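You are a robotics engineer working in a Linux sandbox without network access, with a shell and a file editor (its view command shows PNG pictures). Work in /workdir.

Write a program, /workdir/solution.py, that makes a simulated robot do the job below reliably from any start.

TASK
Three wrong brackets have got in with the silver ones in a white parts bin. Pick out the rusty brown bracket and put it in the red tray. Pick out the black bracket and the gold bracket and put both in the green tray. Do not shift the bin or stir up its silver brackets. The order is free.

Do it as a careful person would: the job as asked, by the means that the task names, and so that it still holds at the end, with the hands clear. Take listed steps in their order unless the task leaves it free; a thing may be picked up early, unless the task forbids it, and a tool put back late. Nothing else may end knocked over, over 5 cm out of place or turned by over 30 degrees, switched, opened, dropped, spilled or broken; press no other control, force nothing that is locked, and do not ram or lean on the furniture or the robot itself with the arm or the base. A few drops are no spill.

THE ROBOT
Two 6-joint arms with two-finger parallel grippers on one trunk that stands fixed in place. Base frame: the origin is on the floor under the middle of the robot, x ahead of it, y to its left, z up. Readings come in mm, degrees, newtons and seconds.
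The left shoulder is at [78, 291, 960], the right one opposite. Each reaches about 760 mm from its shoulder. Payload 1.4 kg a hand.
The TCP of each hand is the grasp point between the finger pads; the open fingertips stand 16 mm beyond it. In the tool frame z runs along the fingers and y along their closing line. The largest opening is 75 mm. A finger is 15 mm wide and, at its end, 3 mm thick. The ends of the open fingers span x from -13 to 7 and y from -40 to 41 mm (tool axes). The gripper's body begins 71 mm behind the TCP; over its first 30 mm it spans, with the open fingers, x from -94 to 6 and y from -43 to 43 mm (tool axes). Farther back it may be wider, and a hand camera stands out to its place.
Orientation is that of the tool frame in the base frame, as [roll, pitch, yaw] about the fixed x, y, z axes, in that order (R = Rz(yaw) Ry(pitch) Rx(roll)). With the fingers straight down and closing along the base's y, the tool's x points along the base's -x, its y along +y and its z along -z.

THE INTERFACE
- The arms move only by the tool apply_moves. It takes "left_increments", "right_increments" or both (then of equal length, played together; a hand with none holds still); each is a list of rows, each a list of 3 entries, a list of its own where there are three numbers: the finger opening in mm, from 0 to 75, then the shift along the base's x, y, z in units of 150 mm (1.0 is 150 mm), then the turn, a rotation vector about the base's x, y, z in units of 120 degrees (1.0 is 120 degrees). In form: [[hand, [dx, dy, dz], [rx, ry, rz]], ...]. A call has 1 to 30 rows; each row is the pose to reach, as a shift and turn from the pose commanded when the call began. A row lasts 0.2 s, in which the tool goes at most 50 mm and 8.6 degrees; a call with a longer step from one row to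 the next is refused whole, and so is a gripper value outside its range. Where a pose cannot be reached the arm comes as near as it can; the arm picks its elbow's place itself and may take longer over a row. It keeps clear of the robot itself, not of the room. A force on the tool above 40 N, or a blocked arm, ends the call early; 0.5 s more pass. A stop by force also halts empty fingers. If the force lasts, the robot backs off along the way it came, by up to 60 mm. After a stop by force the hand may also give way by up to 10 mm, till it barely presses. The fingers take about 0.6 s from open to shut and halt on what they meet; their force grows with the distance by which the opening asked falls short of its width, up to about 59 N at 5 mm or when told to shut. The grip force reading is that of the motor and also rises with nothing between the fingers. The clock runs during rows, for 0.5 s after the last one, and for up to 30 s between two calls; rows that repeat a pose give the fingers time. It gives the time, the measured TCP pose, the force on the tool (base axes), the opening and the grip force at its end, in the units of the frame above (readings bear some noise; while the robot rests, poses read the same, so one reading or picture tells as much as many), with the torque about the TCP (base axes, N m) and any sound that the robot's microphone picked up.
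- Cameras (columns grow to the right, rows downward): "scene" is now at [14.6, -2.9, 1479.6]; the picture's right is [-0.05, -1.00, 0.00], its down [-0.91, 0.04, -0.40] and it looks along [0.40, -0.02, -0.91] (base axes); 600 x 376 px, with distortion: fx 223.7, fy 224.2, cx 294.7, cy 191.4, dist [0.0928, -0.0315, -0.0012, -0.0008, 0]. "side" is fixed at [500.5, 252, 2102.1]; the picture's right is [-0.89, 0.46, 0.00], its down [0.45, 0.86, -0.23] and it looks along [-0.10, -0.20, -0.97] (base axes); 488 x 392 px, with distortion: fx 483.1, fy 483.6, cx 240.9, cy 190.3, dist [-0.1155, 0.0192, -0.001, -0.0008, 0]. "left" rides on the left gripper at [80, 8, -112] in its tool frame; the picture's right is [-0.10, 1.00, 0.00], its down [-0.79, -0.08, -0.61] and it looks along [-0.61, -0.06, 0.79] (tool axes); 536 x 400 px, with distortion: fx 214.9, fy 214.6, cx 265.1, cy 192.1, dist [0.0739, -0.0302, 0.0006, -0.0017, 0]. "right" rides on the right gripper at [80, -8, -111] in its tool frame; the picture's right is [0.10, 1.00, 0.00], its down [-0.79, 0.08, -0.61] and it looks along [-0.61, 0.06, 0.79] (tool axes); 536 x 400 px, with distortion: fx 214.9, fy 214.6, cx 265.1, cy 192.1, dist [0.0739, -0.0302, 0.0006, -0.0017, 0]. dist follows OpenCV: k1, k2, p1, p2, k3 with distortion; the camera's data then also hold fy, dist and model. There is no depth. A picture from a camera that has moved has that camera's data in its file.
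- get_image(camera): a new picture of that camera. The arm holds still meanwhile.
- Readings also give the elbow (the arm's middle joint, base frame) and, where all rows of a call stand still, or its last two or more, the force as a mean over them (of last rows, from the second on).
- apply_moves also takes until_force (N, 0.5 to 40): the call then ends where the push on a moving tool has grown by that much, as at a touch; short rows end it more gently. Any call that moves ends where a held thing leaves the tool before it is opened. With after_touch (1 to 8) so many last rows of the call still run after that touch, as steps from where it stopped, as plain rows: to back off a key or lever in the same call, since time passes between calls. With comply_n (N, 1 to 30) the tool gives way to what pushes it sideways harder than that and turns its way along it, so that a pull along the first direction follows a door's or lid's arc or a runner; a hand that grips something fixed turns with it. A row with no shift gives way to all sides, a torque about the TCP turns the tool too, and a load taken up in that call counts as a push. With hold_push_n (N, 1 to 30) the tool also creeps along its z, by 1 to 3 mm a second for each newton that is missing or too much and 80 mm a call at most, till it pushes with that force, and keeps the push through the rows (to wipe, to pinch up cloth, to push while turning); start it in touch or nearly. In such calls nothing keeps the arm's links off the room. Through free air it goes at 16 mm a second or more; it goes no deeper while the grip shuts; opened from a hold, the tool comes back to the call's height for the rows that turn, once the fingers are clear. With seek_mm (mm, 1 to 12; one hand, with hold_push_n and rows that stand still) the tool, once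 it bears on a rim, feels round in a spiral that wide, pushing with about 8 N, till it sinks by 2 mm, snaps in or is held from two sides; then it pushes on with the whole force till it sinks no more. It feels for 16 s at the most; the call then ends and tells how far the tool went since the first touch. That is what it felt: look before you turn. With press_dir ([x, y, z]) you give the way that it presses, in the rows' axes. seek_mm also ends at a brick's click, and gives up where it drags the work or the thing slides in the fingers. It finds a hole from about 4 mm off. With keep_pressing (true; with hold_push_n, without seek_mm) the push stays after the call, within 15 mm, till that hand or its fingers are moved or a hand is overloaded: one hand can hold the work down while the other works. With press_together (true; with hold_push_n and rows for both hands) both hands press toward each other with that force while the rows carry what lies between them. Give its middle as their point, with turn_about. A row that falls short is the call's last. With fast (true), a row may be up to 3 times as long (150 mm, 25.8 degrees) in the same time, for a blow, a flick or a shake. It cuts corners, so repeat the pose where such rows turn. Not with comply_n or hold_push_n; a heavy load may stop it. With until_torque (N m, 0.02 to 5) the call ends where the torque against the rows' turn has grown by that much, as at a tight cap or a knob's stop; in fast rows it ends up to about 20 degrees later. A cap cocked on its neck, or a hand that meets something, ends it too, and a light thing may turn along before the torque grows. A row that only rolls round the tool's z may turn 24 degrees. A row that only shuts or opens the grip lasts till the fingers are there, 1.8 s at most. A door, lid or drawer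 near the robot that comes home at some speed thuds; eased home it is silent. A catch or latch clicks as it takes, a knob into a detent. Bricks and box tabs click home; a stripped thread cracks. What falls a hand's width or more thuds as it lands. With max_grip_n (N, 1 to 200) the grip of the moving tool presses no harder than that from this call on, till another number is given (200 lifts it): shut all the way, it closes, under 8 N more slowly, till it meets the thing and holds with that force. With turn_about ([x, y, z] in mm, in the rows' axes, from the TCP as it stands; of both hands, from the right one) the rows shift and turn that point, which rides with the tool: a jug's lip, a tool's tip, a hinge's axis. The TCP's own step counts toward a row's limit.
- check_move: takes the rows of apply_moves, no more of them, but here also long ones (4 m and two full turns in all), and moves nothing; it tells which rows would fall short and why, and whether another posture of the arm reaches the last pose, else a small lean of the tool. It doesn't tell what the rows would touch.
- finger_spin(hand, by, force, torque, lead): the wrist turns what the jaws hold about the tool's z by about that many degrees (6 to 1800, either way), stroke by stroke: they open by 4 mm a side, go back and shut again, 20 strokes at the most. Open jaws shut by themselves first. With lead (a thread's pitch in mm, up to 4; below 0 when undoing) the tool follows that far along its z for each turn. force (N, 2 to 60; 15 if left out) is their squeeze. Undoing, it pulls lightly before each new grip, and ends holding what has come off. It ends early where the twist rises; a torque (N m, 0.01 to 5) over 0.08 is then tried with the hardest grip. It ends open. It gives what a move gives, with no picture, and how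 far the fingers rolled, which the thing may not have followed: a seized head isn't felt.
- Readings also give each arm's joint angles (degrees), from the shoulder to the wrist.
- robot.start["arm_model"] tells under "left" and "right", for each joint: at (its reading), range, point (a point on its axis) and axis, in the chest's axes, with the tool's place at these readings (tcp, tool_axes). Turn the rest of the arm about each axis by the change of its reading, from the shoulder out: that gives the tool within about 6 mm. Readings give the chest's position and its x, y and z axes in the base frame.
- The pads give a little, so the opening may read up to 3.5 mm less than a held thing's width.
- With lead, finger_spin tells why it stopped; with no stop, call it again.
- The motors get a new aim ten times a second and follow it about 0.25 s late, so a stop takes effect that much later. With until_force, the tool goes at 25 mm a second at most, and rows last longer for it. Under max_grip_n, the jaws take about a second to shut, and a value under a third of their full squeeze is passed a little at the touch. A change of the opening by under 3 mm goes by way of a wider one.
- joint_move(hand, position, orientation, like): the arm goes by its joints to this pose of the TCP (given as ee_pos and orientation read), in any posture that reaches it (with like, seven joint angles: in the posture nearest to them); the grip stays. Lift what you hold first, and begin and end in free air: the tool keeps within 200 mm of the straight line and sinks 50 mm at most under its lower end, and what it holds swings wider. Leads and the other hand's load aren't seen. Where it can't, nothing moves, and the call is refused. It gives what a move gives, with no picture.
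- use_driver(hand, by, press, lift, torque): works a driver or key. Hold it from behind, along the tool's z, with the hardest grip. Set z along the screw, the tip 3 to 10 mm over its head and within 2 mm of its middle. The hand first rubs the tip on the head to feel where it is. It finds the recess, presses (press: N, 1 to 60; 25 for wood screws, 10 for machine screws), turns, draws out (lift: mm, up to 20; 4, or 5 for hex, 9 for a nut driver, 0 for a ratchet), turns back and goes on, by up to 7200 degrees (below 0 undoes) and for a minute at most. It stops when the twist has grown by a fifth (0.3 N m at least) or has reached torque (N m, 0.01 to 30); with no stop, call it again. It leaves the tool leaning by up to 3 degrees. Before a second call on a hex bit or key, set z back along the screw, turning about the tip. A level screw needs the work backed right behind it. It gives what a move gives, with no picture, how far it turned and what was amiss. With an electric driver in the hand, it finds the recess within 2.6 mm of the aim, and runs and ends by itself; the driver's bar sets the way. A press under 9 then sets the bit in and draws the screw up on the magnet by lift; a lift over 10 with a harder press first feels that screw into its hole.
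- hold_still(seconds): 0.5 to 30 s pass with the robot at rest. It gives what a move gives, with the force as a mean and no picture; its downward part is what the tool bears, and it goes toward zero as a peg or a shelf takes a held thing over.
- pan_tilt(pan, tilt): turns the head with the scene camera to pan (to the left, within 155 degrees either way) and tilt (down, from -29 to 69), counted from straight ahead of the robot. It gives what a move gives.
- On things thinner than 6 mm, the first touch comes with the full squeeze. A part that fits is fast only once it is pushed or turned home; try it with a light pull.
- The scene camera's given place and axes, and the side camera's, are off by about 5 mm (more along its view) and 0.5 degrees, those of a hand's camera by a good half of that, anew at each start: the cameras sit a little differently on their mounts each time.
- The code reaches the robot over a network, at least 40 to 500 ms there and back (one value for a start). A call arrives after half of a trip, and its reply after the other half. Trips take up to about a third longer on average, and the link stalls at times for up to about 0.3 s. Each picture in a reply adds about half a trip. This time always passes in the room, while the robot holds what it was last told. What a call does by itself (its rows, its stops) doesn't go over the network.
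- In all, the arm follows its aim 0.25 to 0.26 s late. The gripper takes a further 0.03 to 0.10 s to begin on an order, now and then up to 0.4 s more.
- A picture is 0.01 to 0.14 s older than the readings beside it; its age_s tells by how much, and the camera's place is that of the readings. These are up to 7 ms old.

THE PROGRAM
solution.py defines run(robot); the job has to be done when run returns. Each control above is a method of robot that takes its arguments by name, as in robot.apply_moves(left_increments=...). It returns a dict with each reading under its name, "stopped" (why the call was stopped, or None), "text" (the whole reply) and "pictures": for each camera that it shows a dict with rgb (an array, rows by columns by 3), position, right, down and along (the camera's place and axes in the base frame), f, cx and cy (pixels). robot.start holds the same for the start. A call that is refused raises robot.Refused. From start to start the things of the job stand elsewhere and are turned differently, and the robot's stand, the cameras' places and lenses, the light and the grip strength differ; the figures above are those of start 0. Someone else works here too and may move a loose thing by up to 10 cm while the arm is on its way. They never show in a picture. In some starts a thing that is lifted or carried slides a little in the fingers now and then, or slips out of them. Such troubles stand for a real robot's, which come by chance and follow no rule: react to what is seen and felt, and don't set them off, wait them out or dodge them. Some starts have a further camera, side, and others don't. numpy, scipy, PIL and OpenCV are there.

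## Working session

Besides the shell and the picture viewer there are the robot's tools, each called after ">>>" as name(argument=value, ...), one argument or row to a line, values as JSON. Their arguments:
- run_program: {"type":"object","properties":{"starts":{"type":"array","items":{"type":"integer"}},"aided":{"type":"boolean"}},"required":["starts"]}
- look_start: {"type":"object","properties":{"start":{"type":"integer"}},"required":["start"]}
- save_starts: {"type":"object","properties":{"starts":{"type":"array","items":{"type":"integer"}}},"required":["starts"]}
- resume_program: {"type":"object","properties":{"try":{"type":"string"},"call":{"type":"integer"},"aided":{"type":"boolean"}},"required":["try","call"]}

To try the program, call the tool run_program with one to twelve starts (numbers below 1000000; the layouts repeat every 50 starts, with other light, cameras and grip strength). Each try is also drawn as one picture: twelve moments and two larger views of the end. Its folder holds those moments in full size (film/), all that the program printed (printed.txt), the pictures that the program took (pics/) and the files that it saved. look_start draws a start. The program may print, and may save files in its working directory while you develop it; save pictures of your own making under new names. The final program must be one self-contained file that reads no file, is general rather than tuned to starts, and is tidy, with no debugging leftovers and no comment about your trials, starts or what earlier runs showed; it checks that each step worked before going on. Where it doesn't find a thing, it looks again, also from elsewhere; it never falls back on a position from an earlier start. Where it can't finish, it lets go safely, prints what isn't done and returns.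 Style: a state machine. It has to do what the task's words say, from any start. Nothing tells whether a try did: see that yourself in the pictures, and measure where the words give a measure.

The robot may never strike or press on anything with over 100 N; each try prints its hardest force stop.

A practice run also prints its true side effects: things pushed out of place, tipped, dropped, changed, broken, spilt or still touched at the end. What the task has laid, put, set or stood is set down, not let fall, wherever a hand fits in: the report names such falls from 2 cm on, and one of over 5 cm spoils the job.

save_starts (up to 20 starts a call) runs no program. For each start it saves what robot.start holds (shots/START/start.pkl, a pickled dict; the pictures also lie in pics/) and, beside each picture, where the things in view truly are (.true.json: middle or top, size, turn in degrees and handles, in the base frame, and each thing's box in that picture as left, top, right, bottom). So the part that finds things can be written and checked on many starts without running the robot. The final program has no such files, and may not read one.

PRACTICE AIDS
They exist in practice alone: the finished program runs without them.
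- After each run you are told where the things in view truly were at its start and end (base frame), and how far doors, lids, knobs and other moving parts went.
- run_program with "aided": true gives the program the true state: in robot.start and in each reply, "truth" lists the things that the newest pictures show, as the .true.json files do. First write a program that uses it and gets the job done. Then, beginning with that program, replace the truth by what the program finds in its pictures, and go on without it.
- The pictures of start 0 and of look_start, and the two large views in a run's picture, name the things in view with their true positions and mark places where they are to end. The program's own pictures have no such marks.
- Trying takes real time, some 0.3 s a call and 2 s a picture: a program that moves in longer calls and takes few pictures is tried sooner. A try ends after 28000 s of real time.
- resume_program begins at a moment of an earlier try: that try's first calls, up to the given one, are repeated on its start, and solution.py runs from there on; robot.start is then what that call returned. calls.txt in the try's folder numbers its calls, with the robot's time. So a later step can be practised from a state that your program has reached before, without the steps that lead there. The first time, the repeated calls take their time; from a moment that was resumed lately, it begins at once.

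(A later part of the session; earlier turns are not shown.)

```bash
cd /workdir; ls; cat build.sh; wc -l src/*; cat src/a_geometry.py src/b_models.py
```

```text
build.sh
dev
pics
runs
shots
solution.py
src
start0
view
#!/bin/bash
# build.sh stub|dev|final
cd /workdir
cat src/[a-y]_*.py > solution.py
if [ "$1" = stub ]; then echo "STUB = True" >> solution.py; cat src/z_dev.py >> solution.py; fi
if [ "$1" = dev ]; then echo "STUB = False" >> solution.py; cat src/z_dev.py >> solution.py; fi
python -c "import ast;ast.parse(open('solution.py').read())" && wc -l solution.py
   99 src/a_geometry.py
  111 src/b_models.py
  129 src/c_view.py
  188 src/d_arm.py
   92 src/e_find.py
   90 src/f_bracket.py
  108 src/g_plan.py
  198 src/h_job.py
   68 src/z_dev.py
 1083 total
"""Sort three wrong brackets out of a parts bin and into two trays.

The head camera finds the bin and the trays. The hand cameras measure them, and the brackets,
against the fingers themselves, because the arms' readings are several millimetres and degrees
off. Lengths are in mm, angles in degrees, and poses are 4 x 4 matrices in the base frame.
"""
import itertools
from dataclasses import dataclass

import cv2
import numpy as np
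from scipy.optimize import least_squares
from scipy.spatial.transform import Rotation

TABLE_Z = 780.0
DESTINATION = {"rusty": "red", "black": "green", "gold": "green"}


# ------------------------------------------------------------------------------------ geometry

def pose(position=(0, 0, 0), axes=np.eye(3)):
    matrix = np.eye(4)
    matrix[:3, :3], matrix[:3, 3] = axes, position
    return matrix


def turn(axis, angle):
    """Turn about the axis "x", "y" or "z", as a pose."""
    return pose(axes=Rotation.from_euler(axis, angle, degrees=True).as_matrix())


def twist(step):
    """Pose from a shift and a rotation vector; several steps give several poses."""
    step = np.asarray(step, float)
    matrix = np.zeros(step.shape[:-1] + (4, 4))
    matrix[..., :3, :3] = Rotation.from_rotvec(step[..., 3:], degrees=True).as_matrix()
    matrix[..., :3, 3], matrix[..., 3, 3] = step[..., :3], 1
    return matrix


def difference(end, start):
    """Shift and rotation vector, along the base's axes, that lead from start to end."""
    spin = Rotation.from_matrix(end[..., :3, :3] @ np.swapaxes(start[..., :3, :3], -1, -2))
    return np.concatenate([end[..., :3, 3] - start[..., :3, 3], spin.as_rotvec(degrees=True)], -1)


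def stepped(start, step):
    """The reverse of difference."""
    matrix = twist(step)
    matrix[..., :3, :3] = matrix[..., :3, :3] @ start[..., :3, :3]
    matrix[..., :3, 3] += start[..., :3, 3]
    return matrix


def raised(start, height):
    return pose((0, 0, height)) @ start


def inverse(matrix):
    return np.linalg.inv(matrix)


def carry(matrix, points):
    """Points taken along by one pose or by each of several."""
    return np.asarray(points) @ np.swapaxes(matrix[..., :3, :3], -1, -2) + matrix[..., None, :3, 3]


def heading(vector):
    return float(np.degrees(np.arctan2(vector[1], vector[0])))


def length(vectors):
    return np.linalg.norm(vectors, axis=-1)


def grid(*values):
    return np.array(list(itertools.product(*values)), float)


def rectangle(half, z):
    """Corners, counter-clockwise from above."""
    return np.array([[-1, -1, 1], [1, -1, 1], [1, 1, 1], [-1, 1, 1]]) * np.array([*half, z])


def along_edges(starts, ends, spacing, spare=0.06):
    """Evenly spaced points on line segments, with the segments' directions."""
    points, directions = [], []
    for start, end in zip(starts, ends):
        span = length(end - start)
        share = np.linspace(spare, 1 - spare, max(2, round(span / spacing)))[:, None]
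        points.append(start + share * (end - start))
        directions.append(np.tile((end - start) / span, (len(share), 1)))
    return np.concatenate(points), np.concatenate(directions)


def around(corners, spacing):
    return along_edges(corners, np.roll(corners, -1, 0), spacing)


# -------------------------------------------------------------------------------------- shapes

@dataclass(frozen=True)
class Container:
    """An open box with its origin in the middle of its rim; the sizes are half widths."""
    outer: tuple
    inner: tuple
    floor: tuple
    depth: float
    height: float

    def wall_gap(self, points):
        """How far points, given in the box's frame, stay from its walls."""
        across, z = np.abs(points[..., :2]), points[..., 2]
        share = np.clip(-z / self.depth, 0, 1)[..., None]
        cavity = (1 - share) * np.array(self.inner) + share * np.array(self.floor)
        outside = np.maximum((across - self.outer).max(-1), z)
        return np.maximum(outside, (cavity - across).min(-1))

    def shows(self, points, eye, margin=0.0):
        """Which points inside the box are seen from the eye through its opening."""
        share = np.clip(-points[..., 2] / (eye[..., 2] - points[..., 2]), 0, 1)[..., None]
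        crossing = np.abs(points[..., :2] + share * (eye[..., :2] - points[..., :2]))
        return (crossing < np.array(self.inner) - margin).all(-1) | (points[..., 2] > 0)


BIN = Container(outer=(60.0, 63.05), inner=(54.25, 58.0), floor=(42.0, 45.5), depth=26.0, height=66.1)
TRAY = Container(outer=(53.05, 37.85), inner=(49.5, 34.5), floor=(48.0, 33.0), depth=24.0, height=28.0)
TRAY_CORNER = 6.2
SHAPES = {"bin": BIN, "red": TRAY, "green": TRAY}

# A finger in the tool frame: straight in front, and ever thicker and wider toward the hand.
FINGER_FRONT, FINGER_TIP = 7.0, 16.0
FINGER_THICKNESS = ([-45, -36, -28, -20, -14, -8, -4, 0, 4, 8, 12, 16],
                    [27.0, 17.8, 14.46, 11.16, 8.57, 6.72, 6.12, 5.39, 4.68, 3.97, 3.27, 2.51])
FINGER_BACK = ([-45, -20, -10, 0, 10, 16], [-60.0, -36.87, -28.45, -19.13, -10.21, -3.43])
FINGER_HOLLOW = ([-20, -10, 0, 10, 16], [1.4, 0.92, 0.17, 0.02, 0.06])
HAND_BODY = np.concatenate([grid(np.linspace(-94, 7, 8), np.linspace(-55, 55, 9), (-45, -70, -100)),
                            grid((50, 80, 108), (-30, 0, 30), (-92, -115, -140))])
DOWN = pose(axes=np.diag([-1.0, 1.0, -1.0]))


def finger_section(opening, side, z):
    """The four corners of a finger's cross section."""
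    near = opening / 2
    return grid((np.interp(z, *FINGER_BACK), FINGER_FRONT),
                (side * near, side * (near + np.interp(z, *FINGER_THICKNESS))), (z,))


def finger_points(opening):
    corners = np.array([finger_section(opening, side, z)
                        for side in (-1, 1) for z in np.arange(FINGER_TIP, -45, -4)])
    return np.concatenate([corners, (corners[:, :2] + corners[:, 2:]) / 2], 1).reshape(-1, 3)


def hand_points(opening):
    return np.concatenate([finger_points(opening), HAND_BODY])


def finger_outline(opening):
    """Points, directions and brightness steps of the fingers' edges as their camera sees them."""
    def front(z, side):
        return np.c_[np.full(len(z), FINGER_FRONT), side * (opening / 2 + np.interp(z, *FINGER_THICKNESS)), z]

    def back(z, side):
        return np.c_[np.interp(z, *FINGER_BACK), side * (opening / 2 + np.interp(z, *FINGER_HOLLOW)), z]

    points, directions = [], []
    for side in (-1, 1):
        z = np.linspace(14.5, -35, 34)
        points += [front(z, side), np.tile([FINGER_FRONT, side * (opening / 2 + 1.25), FINGER_TIP], (4, 1))]
        directions += [side * (front(z + 0.5, side) - front(z - 0.5, side)), np.tile([0, -1.0, 0], (4, 1))]
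        if opening > 24:
            z = np.linspace(11, -19, 16)
            points.append(back(z, side))
            directions.append(side * (back(z - 0.5, side) - back(z + 0.5, side)))
    points = np.concatenate(points)
    return points, np.concatenate(directions), -np.ones(len(points))


def bin_outline(eye):
    """The bin's edges that show from the eye; the rim is brighter than the inside and the walls."""
    rim, base = rectangle(BIN.outer, 0), rectangle(np.subtract(BIN.outer, 0.3), -BIN.height)
    facing = np.array([-eye[1], eye[0], eye[1], -eye[0]]) > np.tile(BIN.outer[::-1], 2) + 12
    parts = [(*around(rectangle(BIN.inner, 0), 4), -1)]
    for i in range(4):
        parts.append((*along_edges([rim[i]], [rim[i - 3]], 5), int(facing[i])))
        if facing[i]:
            parts.append((*along_edges([base[i]], [base[i - 3]], 5), 0))
        if facing[i] or facing[i - 1]:
            parts.append((*along_edges([rim[i]], [base[i]], 5), 0))
    points, directions, steps = zip(*parts)
    return np.concatenate(points), np.concatenate(directions), np.repeat(steps, [len(p) for p in points])


def tray_corners():
    arcs = np.radians(np.arange(-180, 180, 90)[:, None] + np.linspace(0, 90, 4))
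    rounding = TRAY_CORNER * np.stack([np.cos(arcs), np.sin(arcs), 0 * arcs], -1)
    middles = [rectangle(np.subtract(TRAY.outer, TRAY_CORNER), z) for z in (-3.5, -TRAY.height)]
    return (np.array(middles)[:, :, None] + rounding).reshape(-1, 3)


def tray_outline(eye):
    """The tray's silhouette from the eye, with its colour inside."""
    corners = tray_corners()
    shadow = (corners[:, :2] - eye[:2]) / (eye[2] - corners[:, 2:])
    hull = cv2.convexHull(shadow.astype(np.float32), clockwise=False, returnPoints=False)[:, 0]
    points, directions = around(corners[hull], 3)
    return points, directions, np.ones(len(points))
```

```bash
cd /workdir; cat src/c_view.py src/d_arm.py
```

```text
# ------------------------------------------------------------------------------------ pictures

class View:
    """A picture with its camera's lens and pose, and the pixels that the hand covers."""

    def __init__(self, picture):
        self.rgb = np.asarray(picture["rgb"], np.float32)
        self.grey = self.rgb.mean(2)
        self.size = np.array(self.grey.shape[::-1])
        self.focal = np.array([picture["f"], picture.get("fy", picture["f"])], float)
        self.centre = np.array([picture["cx"], picture["cy"]], float)
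        self.distortion = np.array(picture.get("dist", np.zeros(5)), float)
        axes = Rotation.from_matrix(np.transpose([picture[key] for key in ("right", "down", "along")]))
        self.pose = pose(picture["position"], axes.as_matrix())
        self.covered = np.zeros(self.grey.shape, np.uint8)

    @property
    def eye(self):
        return self.pose[:3, 3]

    def pixels(self, points):
        """Pixels of points given in the camera's frame; what is far out of view stays out."""
        x, y = np.moveaxis(points[..., :2] / np.maximum(points[..., 2:], 1e-3), -1, 0)
        k1, k2, p1, p2, k3 = self.distortion
        r = np.minimum(x * x + y * y, 3.0)
        scale = 1 + r * (k1 + r * (k2 + r * k3))
        bent = np.stack([x * scale + p2 * r, y * scale + p1 * r], -1)
        bent *= 1 + 2 * np.clip(p2 * x + p1 * y, -0.1, 0.1)[..., None]
        return np.clip(bent * self.focal + self.centre, -5000, 5000)

    def project(self, points, frame=np.eye(4)):
        return self.pixels(carry(inverse(self.pose) @ frame, points))

    def on_plane(self, pixels, z):
        """Where the rays through these pixels meet the level z."""
        lens = np.array([[self.focal[0], 0, self.centre[0]], [0, self.focal[1], self.centre[1]], [0, 0, 1]])
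        flat = cv2.undistortPoints(np.asarray(pixels, float).reshape(-1, 1, 2), lens, self.distortion)[:, 0]
        rays = np.c_[flat, np.ones(len(flat))] @ self.pose[:3, :3].T
        return self.eye + rays * ((z - self.eye[2]) / np.minimum(rays[:, 2], -1e-3))[:, None]

    def sees(self, pixels, border=3):
        index = np.clip(np.round(pixels).astype(int), 0, self.size - 1)
        within = ((pixels >= border) & (pixels < self.size - border)).all(-1)
        return within & (self.covered[index[..., 1], index[..., 0]] == 0)

    def cover(self, points):
        """Mark the convex hull of points, given in the camera's frame, as covered."""
        hull = cv2.convexHull(np.round(self.pixels(points)).astype(np.int32))
        cv2.fillConvexPoly(self.covered, hull, 1)
        cv2.polylines(self.covered, [hull], True, 1, 5)


def sample(image, pixels):
    """The image's values at rows of pixels."""
    pixels = pixels.astype(np.float32)
    return cv2.remap(image, pixels[..., 0], pixels[..., 1], cv2.INTER_CUBIC, borderMode=cv2.BORDER_REPLICATE)


def find_edges(image, pixels, normals, steps, reach):
    """Offset along each normal to the nearest clear edge of the expected sign, and its strength."""
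    offsets = np.arange(-reach - 1, reach + 1.01, 0.5)
    line = pixels[:, None] + offsets[:, None] * normals[:, None]
    sideways = (normals @ [[0, 1], [-1, 0]])[:, None]
    profile = sum(sample(image, line + k * sideways) for k in (-1, 0, 1)) / 3
    slope, offsets = profile[:, 2:] - profile[:, :-2], offsets[1:-1]
    slope = np.where(steps[:, None] == 0, np.abs(slope), slope * steps[:, None])
    peaks = (slope[:, 1:-1] >= slope[:, :-2]) & (slope[:, 1:-1] > slope[:, 2:])
    merit = np.where(peaks, slope[:, 1:-1], 0) * np.exp(-0.5 * (offsets[1:-1] / reach) ** 2)
    best = merit.argmax(1) + 1
    before, peak, after = (slope[np.arange(len(best)), best + k] for k in (-1, 0, 1))
    shift = offsets[best] + 0.25 * (before - after) / np.minimum(before - 2 * peak + after, -1e-6)
    return shift, np.where(merit.max(1) > 0, peak, 0)


def outline_normals(view, frame, outline):
    """Pixels of an outline's points, and the directions across it in the picture."""
    points, directions, _ = outline
    pixels = view.pixels(carry(frame, points))
    tangents = view.pixels(carry(frame, points + directions / 2)) - pixels
    return pixels, tangents @ [[0, -1], [1, 0]] / np.maximum(length(tangents), 1e-6)[:, None]


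def sweep_outline(view, image, frame, outline, trials, contrast):
    """How well an outline lies on edges after each of many small steps from its pose."""
    (points, _, steps), normals = outline, outline_normals(view, frame, outline)[1]
    pixels, image = view.pixels(carry(frame @ twist(trials), points)), cv2.GaussianBlur(image, (0, 0), 1)
    rise = np.tanh((sample(image, pixels + 2 * normals) - sample(image, pixels - 2 * normals)) / contrast)
    return np.where(view.sees(pixels), np.where(steps == 0, np.abs(rise), rise * steps), 0.3).mean(1)


def match_outline(view, image, frame, outline, reach, contrast):
    """Pair an outline's points with edges: the points, edge pixels, normals and weights."""
    (points, _, steps), (pixels, normals) = outline, outline_normals(view, frame, outline)
    seen = view.sees(pixels) & ((steps != 0) | (reach <= 3))      # an edge of unknown sign has to be near
    if not seen.any():
        return points[seen], pixels[seen], normals[seen], np.zeros(0)
    shift, strength = find_edges(image, pixels[seen], normals[seen], steps[seen], reach)
    weights = np.where(strength > contrast / 5, np.minimum(strength / contrast, 1), 0)
    return points[seen], pixels[seen] + shift[:, None] * normals[seen], normals[seen], weights


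def fit_outlines(sightings, frame_at, spread, reaches, contrast, step=np.zeros(6)):
    """Find the step that lays outlines on their edges; spread tells how large it may well be.

    A sighting is a view, its image and a function that gives the outline for an eye; frame_at
    turns steps into the outline's pose in the camera's frame. Also gives the quality of the fit:
    the share of the outline that ended on edges.
    """
    def misses(steps):
        frames = frame_at(steps)
        return np.concatenate([((view.pixels(carry(frames, points)) - targets) * normals).sum(-1)
                               for view, (points, targets, normals, _) in matches], -1)

    stiffness, nudges = 2 / np.square(spread), np.vstack([np.zeros(6), 0.01 * np.eye(6)])
    for reach in reaches:
        frame = frame_at(step)
        matches = [(view, match_outline(view, image, frame, outline(inverse(frame)[:3, 3]), reach, contrast))
                   for view, image, outline in sightings]
        weights = np.concatenate([match[3] for _, match in matches])
        if np.count_nonzero(weights) < 20:
            return step, 0.0
        for _ in range(4):
            now, *nudged = misses(step + nudges)
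            slopes = (nudged - now) / 0.01
            trusted = slopes * weights / (1 + (now * 4 / reach) ** 2)
            step = step - np.linalg.solve(trusted @ slopes.T + np.diag(stiffness), trusted @ now + stiffness * step)
    return step, float(np.sum((weights > 0) * np.exp(-(misses(step) / 0.8) ** 2)) / max(len(weights), 70))


# ---------------------------------------------------------------------------------------- arms

class Arm:
    """One arm: its kinematics, the friction and offsets of its joints, and its camera."""

    LAG = np.array([0.18, 0.8, 0.5, 0.38, 0.4, 0.33])     # how far a joint first trails its command
    OFFSET = np.array([0.8, 0.8, 0.8, 3.0, 3.0, 3.0])     # how far its reading may be off
    MARGIN = np.array([[5, 5, 20, 4, 5, 4], [5, 5, 5, 4, 5, 4]])    # always kept from its two ends
    SPARE = np.array([5, 5, 10, 4, 5, 5])                           # and, beyond that, in plans

    def __init__(self, robot, side):
        start, model = robot.start, robot.start["arm_model"][side]
        self.robot, self.side = robot, side
        self.listed = [i for i, (low, high) in enumerate(model["range"]) if high > low]
        chest = pose(start["chest position"], Rotation.from_matrix(np.transpose(start["chest axes"])).as_matrix())
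        self.rest = np.array(model["at"])[self.listed]
        self.limits = np.array(model["range"])[self.listed].T + self.MARGIN * [[1], [-1]]
        self.points = carry(chest, np.array(model["point"])[self.listed])
        axes = np.array(model["axis"])[self.listed] @ chest[:3, :3].T
        self.axes = axes / length(axes)[:, None]
        self.tool = chest @ pose(model["tcp"], Rotation.from_matrix(np.transpose(model["tool_axes"])).as_matrix())
        self.offset, self.aligned = np.zeros(6), False
        self.lag = {1: self.LAG.copy(), -1: -self.LAG}
        self.read(start)
        self.command, self.opening = self.joints.copy(), min(self.width, 75.0)
        self.lens = View(start["pictures"][side])
        self.stated_mount = self.mount = inverse(self.forward(self.joints)[0]) @ self.lens.pose
        self.finger_views, self.calibrated, self.load = [], False, None
        self.calibrate(self.lens)

    # Kinematics

    def forward(self, joints):
        """Tool pose and Jacobian (per degree) for one set of joint angles or for several."""
        frame = np.broadcast_to(np.eye(4), joints.shape[:-1] + (4, 4))
        origins, axes = [], []
        for i, (point, axis) in enumerate(zip(self.points, self.axes)):
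            origins.append(frame[..., :3, :3] @ point + frame[..., :3, 3])
            axes.append(frame[..., :3, :3] @ axis)
            swing = twist((joints[..., i, None] - self.rest[i]) * np.r_[0, 0, 0, axis])
            frame = frame @ pose(point) @ swing @ pose(-point)
        frame, origins, axes = frame @ self.tool, np.stack(origins, -2), np.stack(axes, -2)
        columns = np.concatenate([np.radians(np.cross(axes, frame[..., None, :3, 3] - origins)), axes], -1)
        return frame, np.swapaxes(columns, -1, -2)

    def solve(self, targets, guess, limits=(-np.inf, np.inf)):
        """Joint angles that come nearest to tool poses, and by how much they miss them."""
        joints = np.clip(np.broadcast_to(guess, targets.shape[:-2] + (6,)), *limits)
        weights = np.array([1, 1, 1, 2, 2, 2.0])
        for _ in range(25):
            frames, jacobians = self.forward(joints)
            errors, jacobians = (difference(targets, frames) * weights)[..., None], jacobians * weights[:, None]
            steps, free = np.zeros(joints.shape), np.ones(joints.shape, bool)
            for _ in range(3):      # a joint that meets its limit stays there, and the others make up for it
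                usable, left = jacobians * free[..., None, :], errors - jacobians @ (steps * ~free)[..., None]
                across = np.swapaxes(usable, -1, -2)
                wanted = np.linalg.solve(across @ usable + 0.05 * np.eye(6), across @ left)[..., 0]
                wanted = np.where(free, wanted * 20 / np.maximum(np.abs(wanted).max(-1, keepdims=True), 20), steps)
                steps = np.clip(wanted, limits[0] - joints, limits[1] - joints)
                free &= steps == wanted
            joints = joints + steps
            if np.abs(steps).max() < 0.005:
                break
        return joints, length(errors[..., 0])

    def posture(self, targets, guess):
        """Joint readings at which the tool truly stands at these poses, or as near as it can."""
        return self.solve(targets, guess + self.offset, self.limits + self.offset)[0] - self.offset

    def reaches(self, targets):
        """Which poses the arm reaches with some way to spare in every joint."""
        return self.solve(targets, self.rest, self.limits + self.offset + self.SPARE * [[1], [-1]])[1] < 0.5

    def bearing(self, point):
        """Direction from the arm's base to a point."""
        return heading(point[:2] - self.points[0, :2])

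    @property
    def pose(self):
        """Where the tool truly is, as far as the camera has told."""
        return self.forward(self.joints + self.offset)[0]

    def extent(self):
        """Points of the hand and of what it holds, in the tool frame."""
        if self.load is None:
            return hand_points(self.width)
        return np.concatenate([hand_points(self.width), carry(self.load, BRACKET.reshape(-1, 3))])

    def read(self, reply):
        axes = Rotation.from_euler("xyz", reply[f"{self.side}_orientation"], degrees=True).as_matrix()
        angles = np.array(reply[f"{self.side}_joint angles"])[self.listed]
        self.joints = self.solve(pose(reply[f"{self.side}_ee_pos"], axes), angles)[0]
        self.width = reply[f"{self.side}_grip_width"]

    # Motion

    def move(self, *targets, pace=30.0, learn=True):
        """Go through tool poses in straight lines, at most pace mm a row; true if nothing stopped it."""
        path, last = [self.joints], self.pose
        for target in targets:
            step = difference(target, last)
            count = int(np.ceil(1.4 * max(length(step[:3]) / pace, length(step[3:]) / 6, 0.01)))
            shares = (1 - np.cos(np.pi * np.arange(1, count + 1) / count)) / 2
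            path.extend(self.posture(stepped(last, shares[:, None] * step), path[-1]))
            last = target
        commands, way, turned = [], np.zeros(6), self.joints.copy()
        lead = self.command - self.joints
        for before, after in zip(path, path[1:]):
            now = np.where(np.abs(after - before) > 0.02, np.sign(after - before), way)
            turned = np.where(now != way, before, turned)
            way = now
            lead = np.select([way > 0, way < 0], [self.lag[1], self.lag[-1]], lead)
            commands.append(after + lead)
        # The arm ignores steps under a millimetre; a last twitch of the wrist makes it take them up.
        way[5], turned[5] = 1, path[-1][5] - 0.5
        final = np.r_[commands[-1][:5], path[-1][5] + self.lag[1][5]]
        arrived = self.play(commands[:-1] + [final - (0, 0, 0, 0, 0, 1.3), final, final])
        if arrived and learn:
            for sign, lag in self.lag.items():
                trail = sign * np.clip(sign * (self.command - self.joints), -0.3 * self.LAG, 2.5 * self.LAG)
                shown = (way == sign) & (sign * (self.joints - turned) > 0.1)
                lag[shown] += 0.4 * (trail - lag)[shown]
        return arrived

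    def play(self, commands):
        """Send joint commands as rows of apply_moves; true if all of them ran."""
        rows = [self.command]
        for command in commands:
            step = difference(*self.forward(np.array([command, rows[-1]]))[0])
            count = int(max(length(step[:3]) / 44, length(step[3:]) / 7.6)) + 1
            rows.extend(np.linspace(rows[-1], command, count + 1)[1:])
        for first in range(1, len(rows), 30):
            batch = np.array(rows[first:first + 30])
            steps = difference(self.forward(batch)[0], self.forward(self.command)[0])
            increments = [[self.opening, (step[:3] / 150).tolist(), (step[3:] / 120).tolist()] for step in steps]
            reply = self.robot.apply_moves(**{f"{self.side}_increments": increments})
            self.read(reply)
            if reply["stopped"] or any("out of reach" in key for key in reply):
                self.command = self.joints.copy()
                return False
            self.command = batch[-1]
        return True

    def set_opening(self, opening):
        self.opening = float(opening)
        self.play([self.command] * 4)

    # Camera

    def calibrate(self, view):
        """Find from the fingers' edges how the camera truly sits on the hand."""
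        width = self.width
        self.finger_views.append((view, view.grey, lambda eye: finger_outline(width)))
        step, quality = fit_outlines(self.finger_views[-3:], lambda x: inverse(stepped(self.stated_mount, x)),
                                     np.array([10, 10, 10, 1, 1, 1]), (14, 8, 4, 2.5), 30)
        if quality > 0.5:
            self.mount, self.calibrated = stepped(self.stated_mount, step), True
        return quality

    def dress(self, view):
        """Give a view this camera's true pose, and mark what the hand and its load cover."""
        view.pose, view.covered = self.pose @ self.mount, np.zeros_like(view.covered)
        to_camera = inverse(self.mount)
        levels = (FINGER_TIP, 0, -14, -30, -45)
        for side, span in itertools.product((-1, 1), zip(levels, levels[1:])):
            view.cover(carry(to_camera, np.concatenate([finger_section(self.width, side, z) for z in span])))
        view.covered[int(view.pixels(carry(to_camera, [[FINGER_FRONT, 0, -36]]))[0, 1]):] = 1
        if self.load is not None:
            view.cover(carry(to_camera @ self.load, grid((-22, 22), (-10, 10), (-9, 9))))
        return view

    def look(self):
        return self.dress(View(self.robot.get_image(camera=self.side)["pictures"][self.side]))

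    def align(self, seen, height):
        """Correct the joint offsets so that a thing seen at this pose stands level at its height."""
        relative = inverse(self.pose) @ seen
        freedom = self.OFFSET / (4 if self.aligned else 1)

        def errors(change):
            thing = self.forward(self.joints + self.offset + change)[0] @ relative
            return np.r_[np.degrees(thing[:2, 2]) / 0.1, (thing[2, 3] - height) / 0.2, change / freedom]

        self.offset = self.offset + least_squares(errors, np.zeros(6)).x
        self.aligned = True
        return self.pose @ relative
```

```bash
cd /workdir; cat src/e_find.py src/f_bracket.py
```

```text
# ------------------------------------------------------------------- finding the bin and trays

WORK_RADIUS = 800.0     # nothing farther from the robot belongs to the job


def rim_level(name):
    return TABLE_Z + SHAPES[name].height


def spot_bins(view, centre, radius):
    """Rough poses of bright square rims with a darker inside near a point, the clearest first."""
    step, inward, half = 2.5, 3, round(np.mean(BIN.outer + BIN.inner) / 2.5)
    span = np.arange(-radius - 70, radius + 70, step)
    plane = np.stack([*np.meshgrid(span, span, indexing="ij"), np.zeros((len(span),) * 2)], -1)
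    brightness, found = np.log(view.grey + 15), []
    for yaw in range(0, 90, 6):
        frame = pose((*centre[:2], rim_level("bin"))) @ turn("z", yaw)
        pixels = view.project(plane, frame)
        image, seen = cv2.GaussianBlur(sample(brightness, pixels), (0, 0), 0.8), view.sees(pixels)
        sides = []
        for axis, sign in itertools.product((0, 1), (-1, 1)):
            drop = np.clip(image - np.roll(image, sign * inward, axis), -0.15, 0.25)
            drop *= seen & np.roll(seen, sign * inward, axis)
            sides.append(np.roll(cv2.blur(drop, (41, 1) if axis == 0 else (1, 41)), -sign * half, axis))
        score = np.mean(sides, 0) + np.min(sides, 0) / 2
        score *= (length(plane) < radius) & (length(carry(frame, plane)[..., :2]) < WORK_RADIUS)
        best = np.unravel_index(score.argmax(), score.shape)
        found.append((score[best], frame @ pose(plane[best])))
    distinct = []
    for score, frame in sorted(found, key=lambda item: -item[0]):
        if score > 0.1 and all(length(frame[:2, 3] - other[:2, 3]) > 25 for other in distinct):
            distinct.append(frame)
    return distinct[:3]


def spot_trays(view, name):
    """Rough poses of patches with the colour and about the size of a tray, the likeliest first."""
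    red, green, blue = np.moveaxis(view.rgb, -1, 0)
    if name == "red":
        strong = (red - np.maximum(green, blue) > 0.35 * red + 4) & (green - blue < 0.25 * (red - blue))
    else:
        strong = green - np.maximum(red, blue) > 0.16 * green + 4
    strong = cv2.morphologyEx((strong & (view.covered == 0)).astype(np.uint8), cv2.MORPH_OPEN, np.ones((2, 2)))
    found = []
    for contour in cv2.findContours(strong, cv2.RETR_EXTERNAL, cv2.CHAIN_APPROX_NONE)[0]:
        patch = view.on_plane(cv2.convexHull(contour), TABLE_Z + TRAY.height / 2)[:, :2].astype(np.float32)
        middle, sides, yaw = cv2.minAreaRect(patch)
        misfit = abs(np.log(max(cv2.contourArea(patch), 1) / (4.8 * np.prod(TRAY.outer))))
        if len(contour) >= 24 and misfit < 1 and length(middle) < WORK_RADIUS:
            found.append((misfit, pose((*middle, rim_level(name))) @ turn("z", yaw + 90 * (sides[0] < sides[1]))))
    return [frame for _, frame in sorted(found, key=lambda item: item[0])]


def fit_container(view, name, guess, tilt, wide):
    """Pose of the bin or a tray from its edges near a level guess, and the quality of that fit."""
    image, outline = (view.grey, bin_outline) if name == "bin" else (-view.rgb.min(2), tray_outline)
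    start, spread = inverse(view.pose) @ guess, np.array([40, 40, 4 * tilt, tilt, tilt, 30])
    trials = np.zeros((1, 6))
    if wide:
        shifts = np.arange(-8, 9) * length(start[:3, 3]) / 60
        trials = grid(shifts, shifts, (-12, 0, 12) if tilt > 1 else (0,), (0,), (0,), range(-9, 10, 3))
        points, directions, steps = outline(inverse(start)[:3, 3])
        merits = sweep_outline(view, image, start, (points[::2], directions[::2], steps[::2]), trials, 25)
        trials = trials[np.argsort(-merits)[:5]]
    fits = [fit_outlines([(view, image, outline)], lambda x: start @ twist(x), spread, (6, 4, 3, 2), 20, trial)
            for trial in trials]
    return max(((guess @ twist(step), quality - 0.02 * np.sum((step / spread)[2:5] ** 2)) for step, quality in fits),
               key=lambda fit: fit[1])


def measure_container(view, name, guess, tilt):
    """Exact pose of the bin or a tray in a hand camera's view, or None.

    The guess is tried first; tilt tells by how many degrees the view's pose may be off.
    """
    def starts():
        yield guess, False
        yield guess, True
        for frame in spot_bins(view, guess[:3, 3], 130) if name == "bin" else spot_trays(view, name):
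            yield frame, True
            yield frame @ turn("z", 90), True

    best, quality = None, 0.55
    for start, wide in starts():
        frame, merit = fit_container(view, name, start, tilt, wide)
        if merit > quality:
            best, quality = frame @ turn("z", 0 if frame[:3, 0] @ guess[:3, 0] > 0 else 180), merit
        if quality > 0.75:
            break
    return best


# ------------------------------------------------------------------------ finding the brackets

# A Z bracket about its middle: foot, web and raised tab, with x along it and y across it.
BRACKET = np.array([grid((-17, 0.75), (-7, 7), (-4.5, -3)), grid((-0.75, 0.75), (-7, 7), (-4.5, 4.5)),
                    grid((-0.75, 16.3), (-7, 7), (3, 4.5))])
BRACKET_POINTS = np.concatenate([grid((-17, -11, -5, 0), (-7, 0, 7), (-4.5,)), grid((0, 5, 11, 17), (-7, 0, 7), (4.5,))])
LIES = (np.eye(4), turn("y", 25), turn("x", 90), turn("x", -90))      # flat, tipped, on either side
CELL = 0.75     # size of a cell in a map of the ground


def lowest(frames, points):
    return carry(frames, points)[..., 2].min(-1)


class Ground:
    """A view's map of the floor of a container, or of the table round a point, as if from above."""

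    def __init__(self, view, name, frame, radius):
        self.name, self.frame, shape = name, frame, SHAPES.get(name)
        self.level = -shape.depth if shape else 0.0
        self.eye = carry(inverse(frame), [view.eye])[0]
        span = np.arange(-radius - 32, radius + 32, CELL)
        self.cells = np.stack([*np.meshgrid(span, span), np.full((len(span),) * 2, self.level + 4)], -1)
        pixels = view.project(self.cells, frame)
        self.seen, self.floor = view.sees(pixels), length(self.cells[..., :2]) < radius
        if shape:
            self.seen &= shape.shows(self.cells, self.eye, margin=1)
            self.floor = (np.abs(self.cells[..., :2]) < shape.floor).all(-1)
        red, green, blue = np.moveaxis(np.log(np.maximum(sample(view.rgb, pixels), 0) + 6), -1, 0)
        self.tints = np.stack([red - green, blue - green, (red + green + blue) / 3])

    def evidence(self, colour):
        """How much each cell looks like a bracket of this colour, from -1 to 1; 0 if it is hidden."""
        red, blue, light = self.tints
        if colour == "rusty":
            clues = [(red - 0.28) / 0.1, (-blue - 0.22) / 0.12, (2.2 * red + blue) / 0.2]
        elif colour == "gold":
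            clues = [(-blue - 0.45) / 0.15, (red + 0.12) / 0.1, (-blue - 2.2 * red) / 0.2]
        else:
            usual = np.median(self.tints[:, self.seen & self.floor], 1)
            purple = np.clip(red + blue - usual[0] - usual[1], -0.1, 0.1)     # the bin's floor is dark and greenish
            darker = {"bin": 0.75 - 6 * purple, "table": 0.5}.get(self.name, 0.1)
            clues = [(usual[2] - light - darker) / 0.3, (0.25 - np.maximum(np.abs(red), np.abs(blue))) / 0.08]
        return (np.clip(np.min(clues, 0), -1, 1) * self.seen).astype(np.float32)

    def silhouette(self, bracket, cell, half):
        """The cells that a bracket at this pose hides, in a square round one cell."""
        points = carry(bracket, BRACKET.reshape(-1, 3)) - self.eye
        middle = self.cells[cell] - self.eye
        corners = (points[:, :2] * middle[2] / points[:, 2:] - middle[:2]) / CELL + half
        mask = np.zeros((2 * (2 * half + 1),) * 2, np.uint8)
        for box in np.round((2 * corners + 0.5) * 16).astype(np.int32).reshape(3, 8, 2):
            cv2.fillConvexPoly(mask, cv2.convexHull(box), 1, shift=4)
        return cv2.resize(mask.astype(np.float32), (2 * half + 1,) * 2, interpolation=cv2.INTER_AREA)

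    def find(self, colour):
        """The pose, in this ground's frame, of the bracket of a colour, or None."""
        if np.count_nonzero(self.seen & self.floor) < 500:
            return None
        half, slack = 29, 12
        evidence = self.evidence(colour)
        promise = cv2.GaussianBlur(evidence, (0, 0), 5) - cv2.GaussianBlur(np.maximum(evidence, 0), (0, 0), 25)
        promise[~self.floor] = -2

        def match(cell, lie, yaw):
            bracket = turn("z", yaw) @ lie
            bracket = pose((*self.cells[cell][:2], self.level - lowest(bracket, BRACKET_POINTS))) @ bracket
            mask = self.silhouette(bracket, cell, half)
            window = evidence[tuple(slice(i - half - slack, i + half + slack + 1) for i in cell)]
            sums = cv2.matchTemplate(window, mask, cv2.TM_CCORR)
            _, total, _, (column, row) = cv2.minMaxLoc(sums)
            inside = np.maximum(window[row:row + len(mask), column:column + len(mask)], 0)
            border = cv2.dilate(mask, np.ones((13, 13))) - cv2.dilate(mask, np.ones((5, 5)))
            fill = total / mask.sum() - (inside * border).sum() / border.sum()
            shift = pose(((column - slack) * CELL, (row - slack) * CELL, 0))
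            return total * (1 if lie is LIES[0] else 0.96), fill, yaw, lie, shift @ bracket

        found = []
        for _ in range(3):
            cell = np.unravel_index(promise.argmax(), promise.shape)
            if promise[cell] < -0.3:
                break
            promise[length(self.cells - self.cells[cell]) < 16] = -2
            rough = sorted((match(cell, lie, yaw) for lie in LIES for yaw in range(0, 360, 12)), key=lambda m: -m[0])
            found.append(max((match(cell, lie, yaw + step) for _, _, yaw, lie, _ in rough[:4] for step in range(-6, 7, 2)),
                             key=lambda m: m[0]))
        self.last = max(found, key=lambda m: m[0] * (m[1] > 0.25), default=None)
        return self.last[4] if self.last is not None and self.last[1] > 0.25 else None
```

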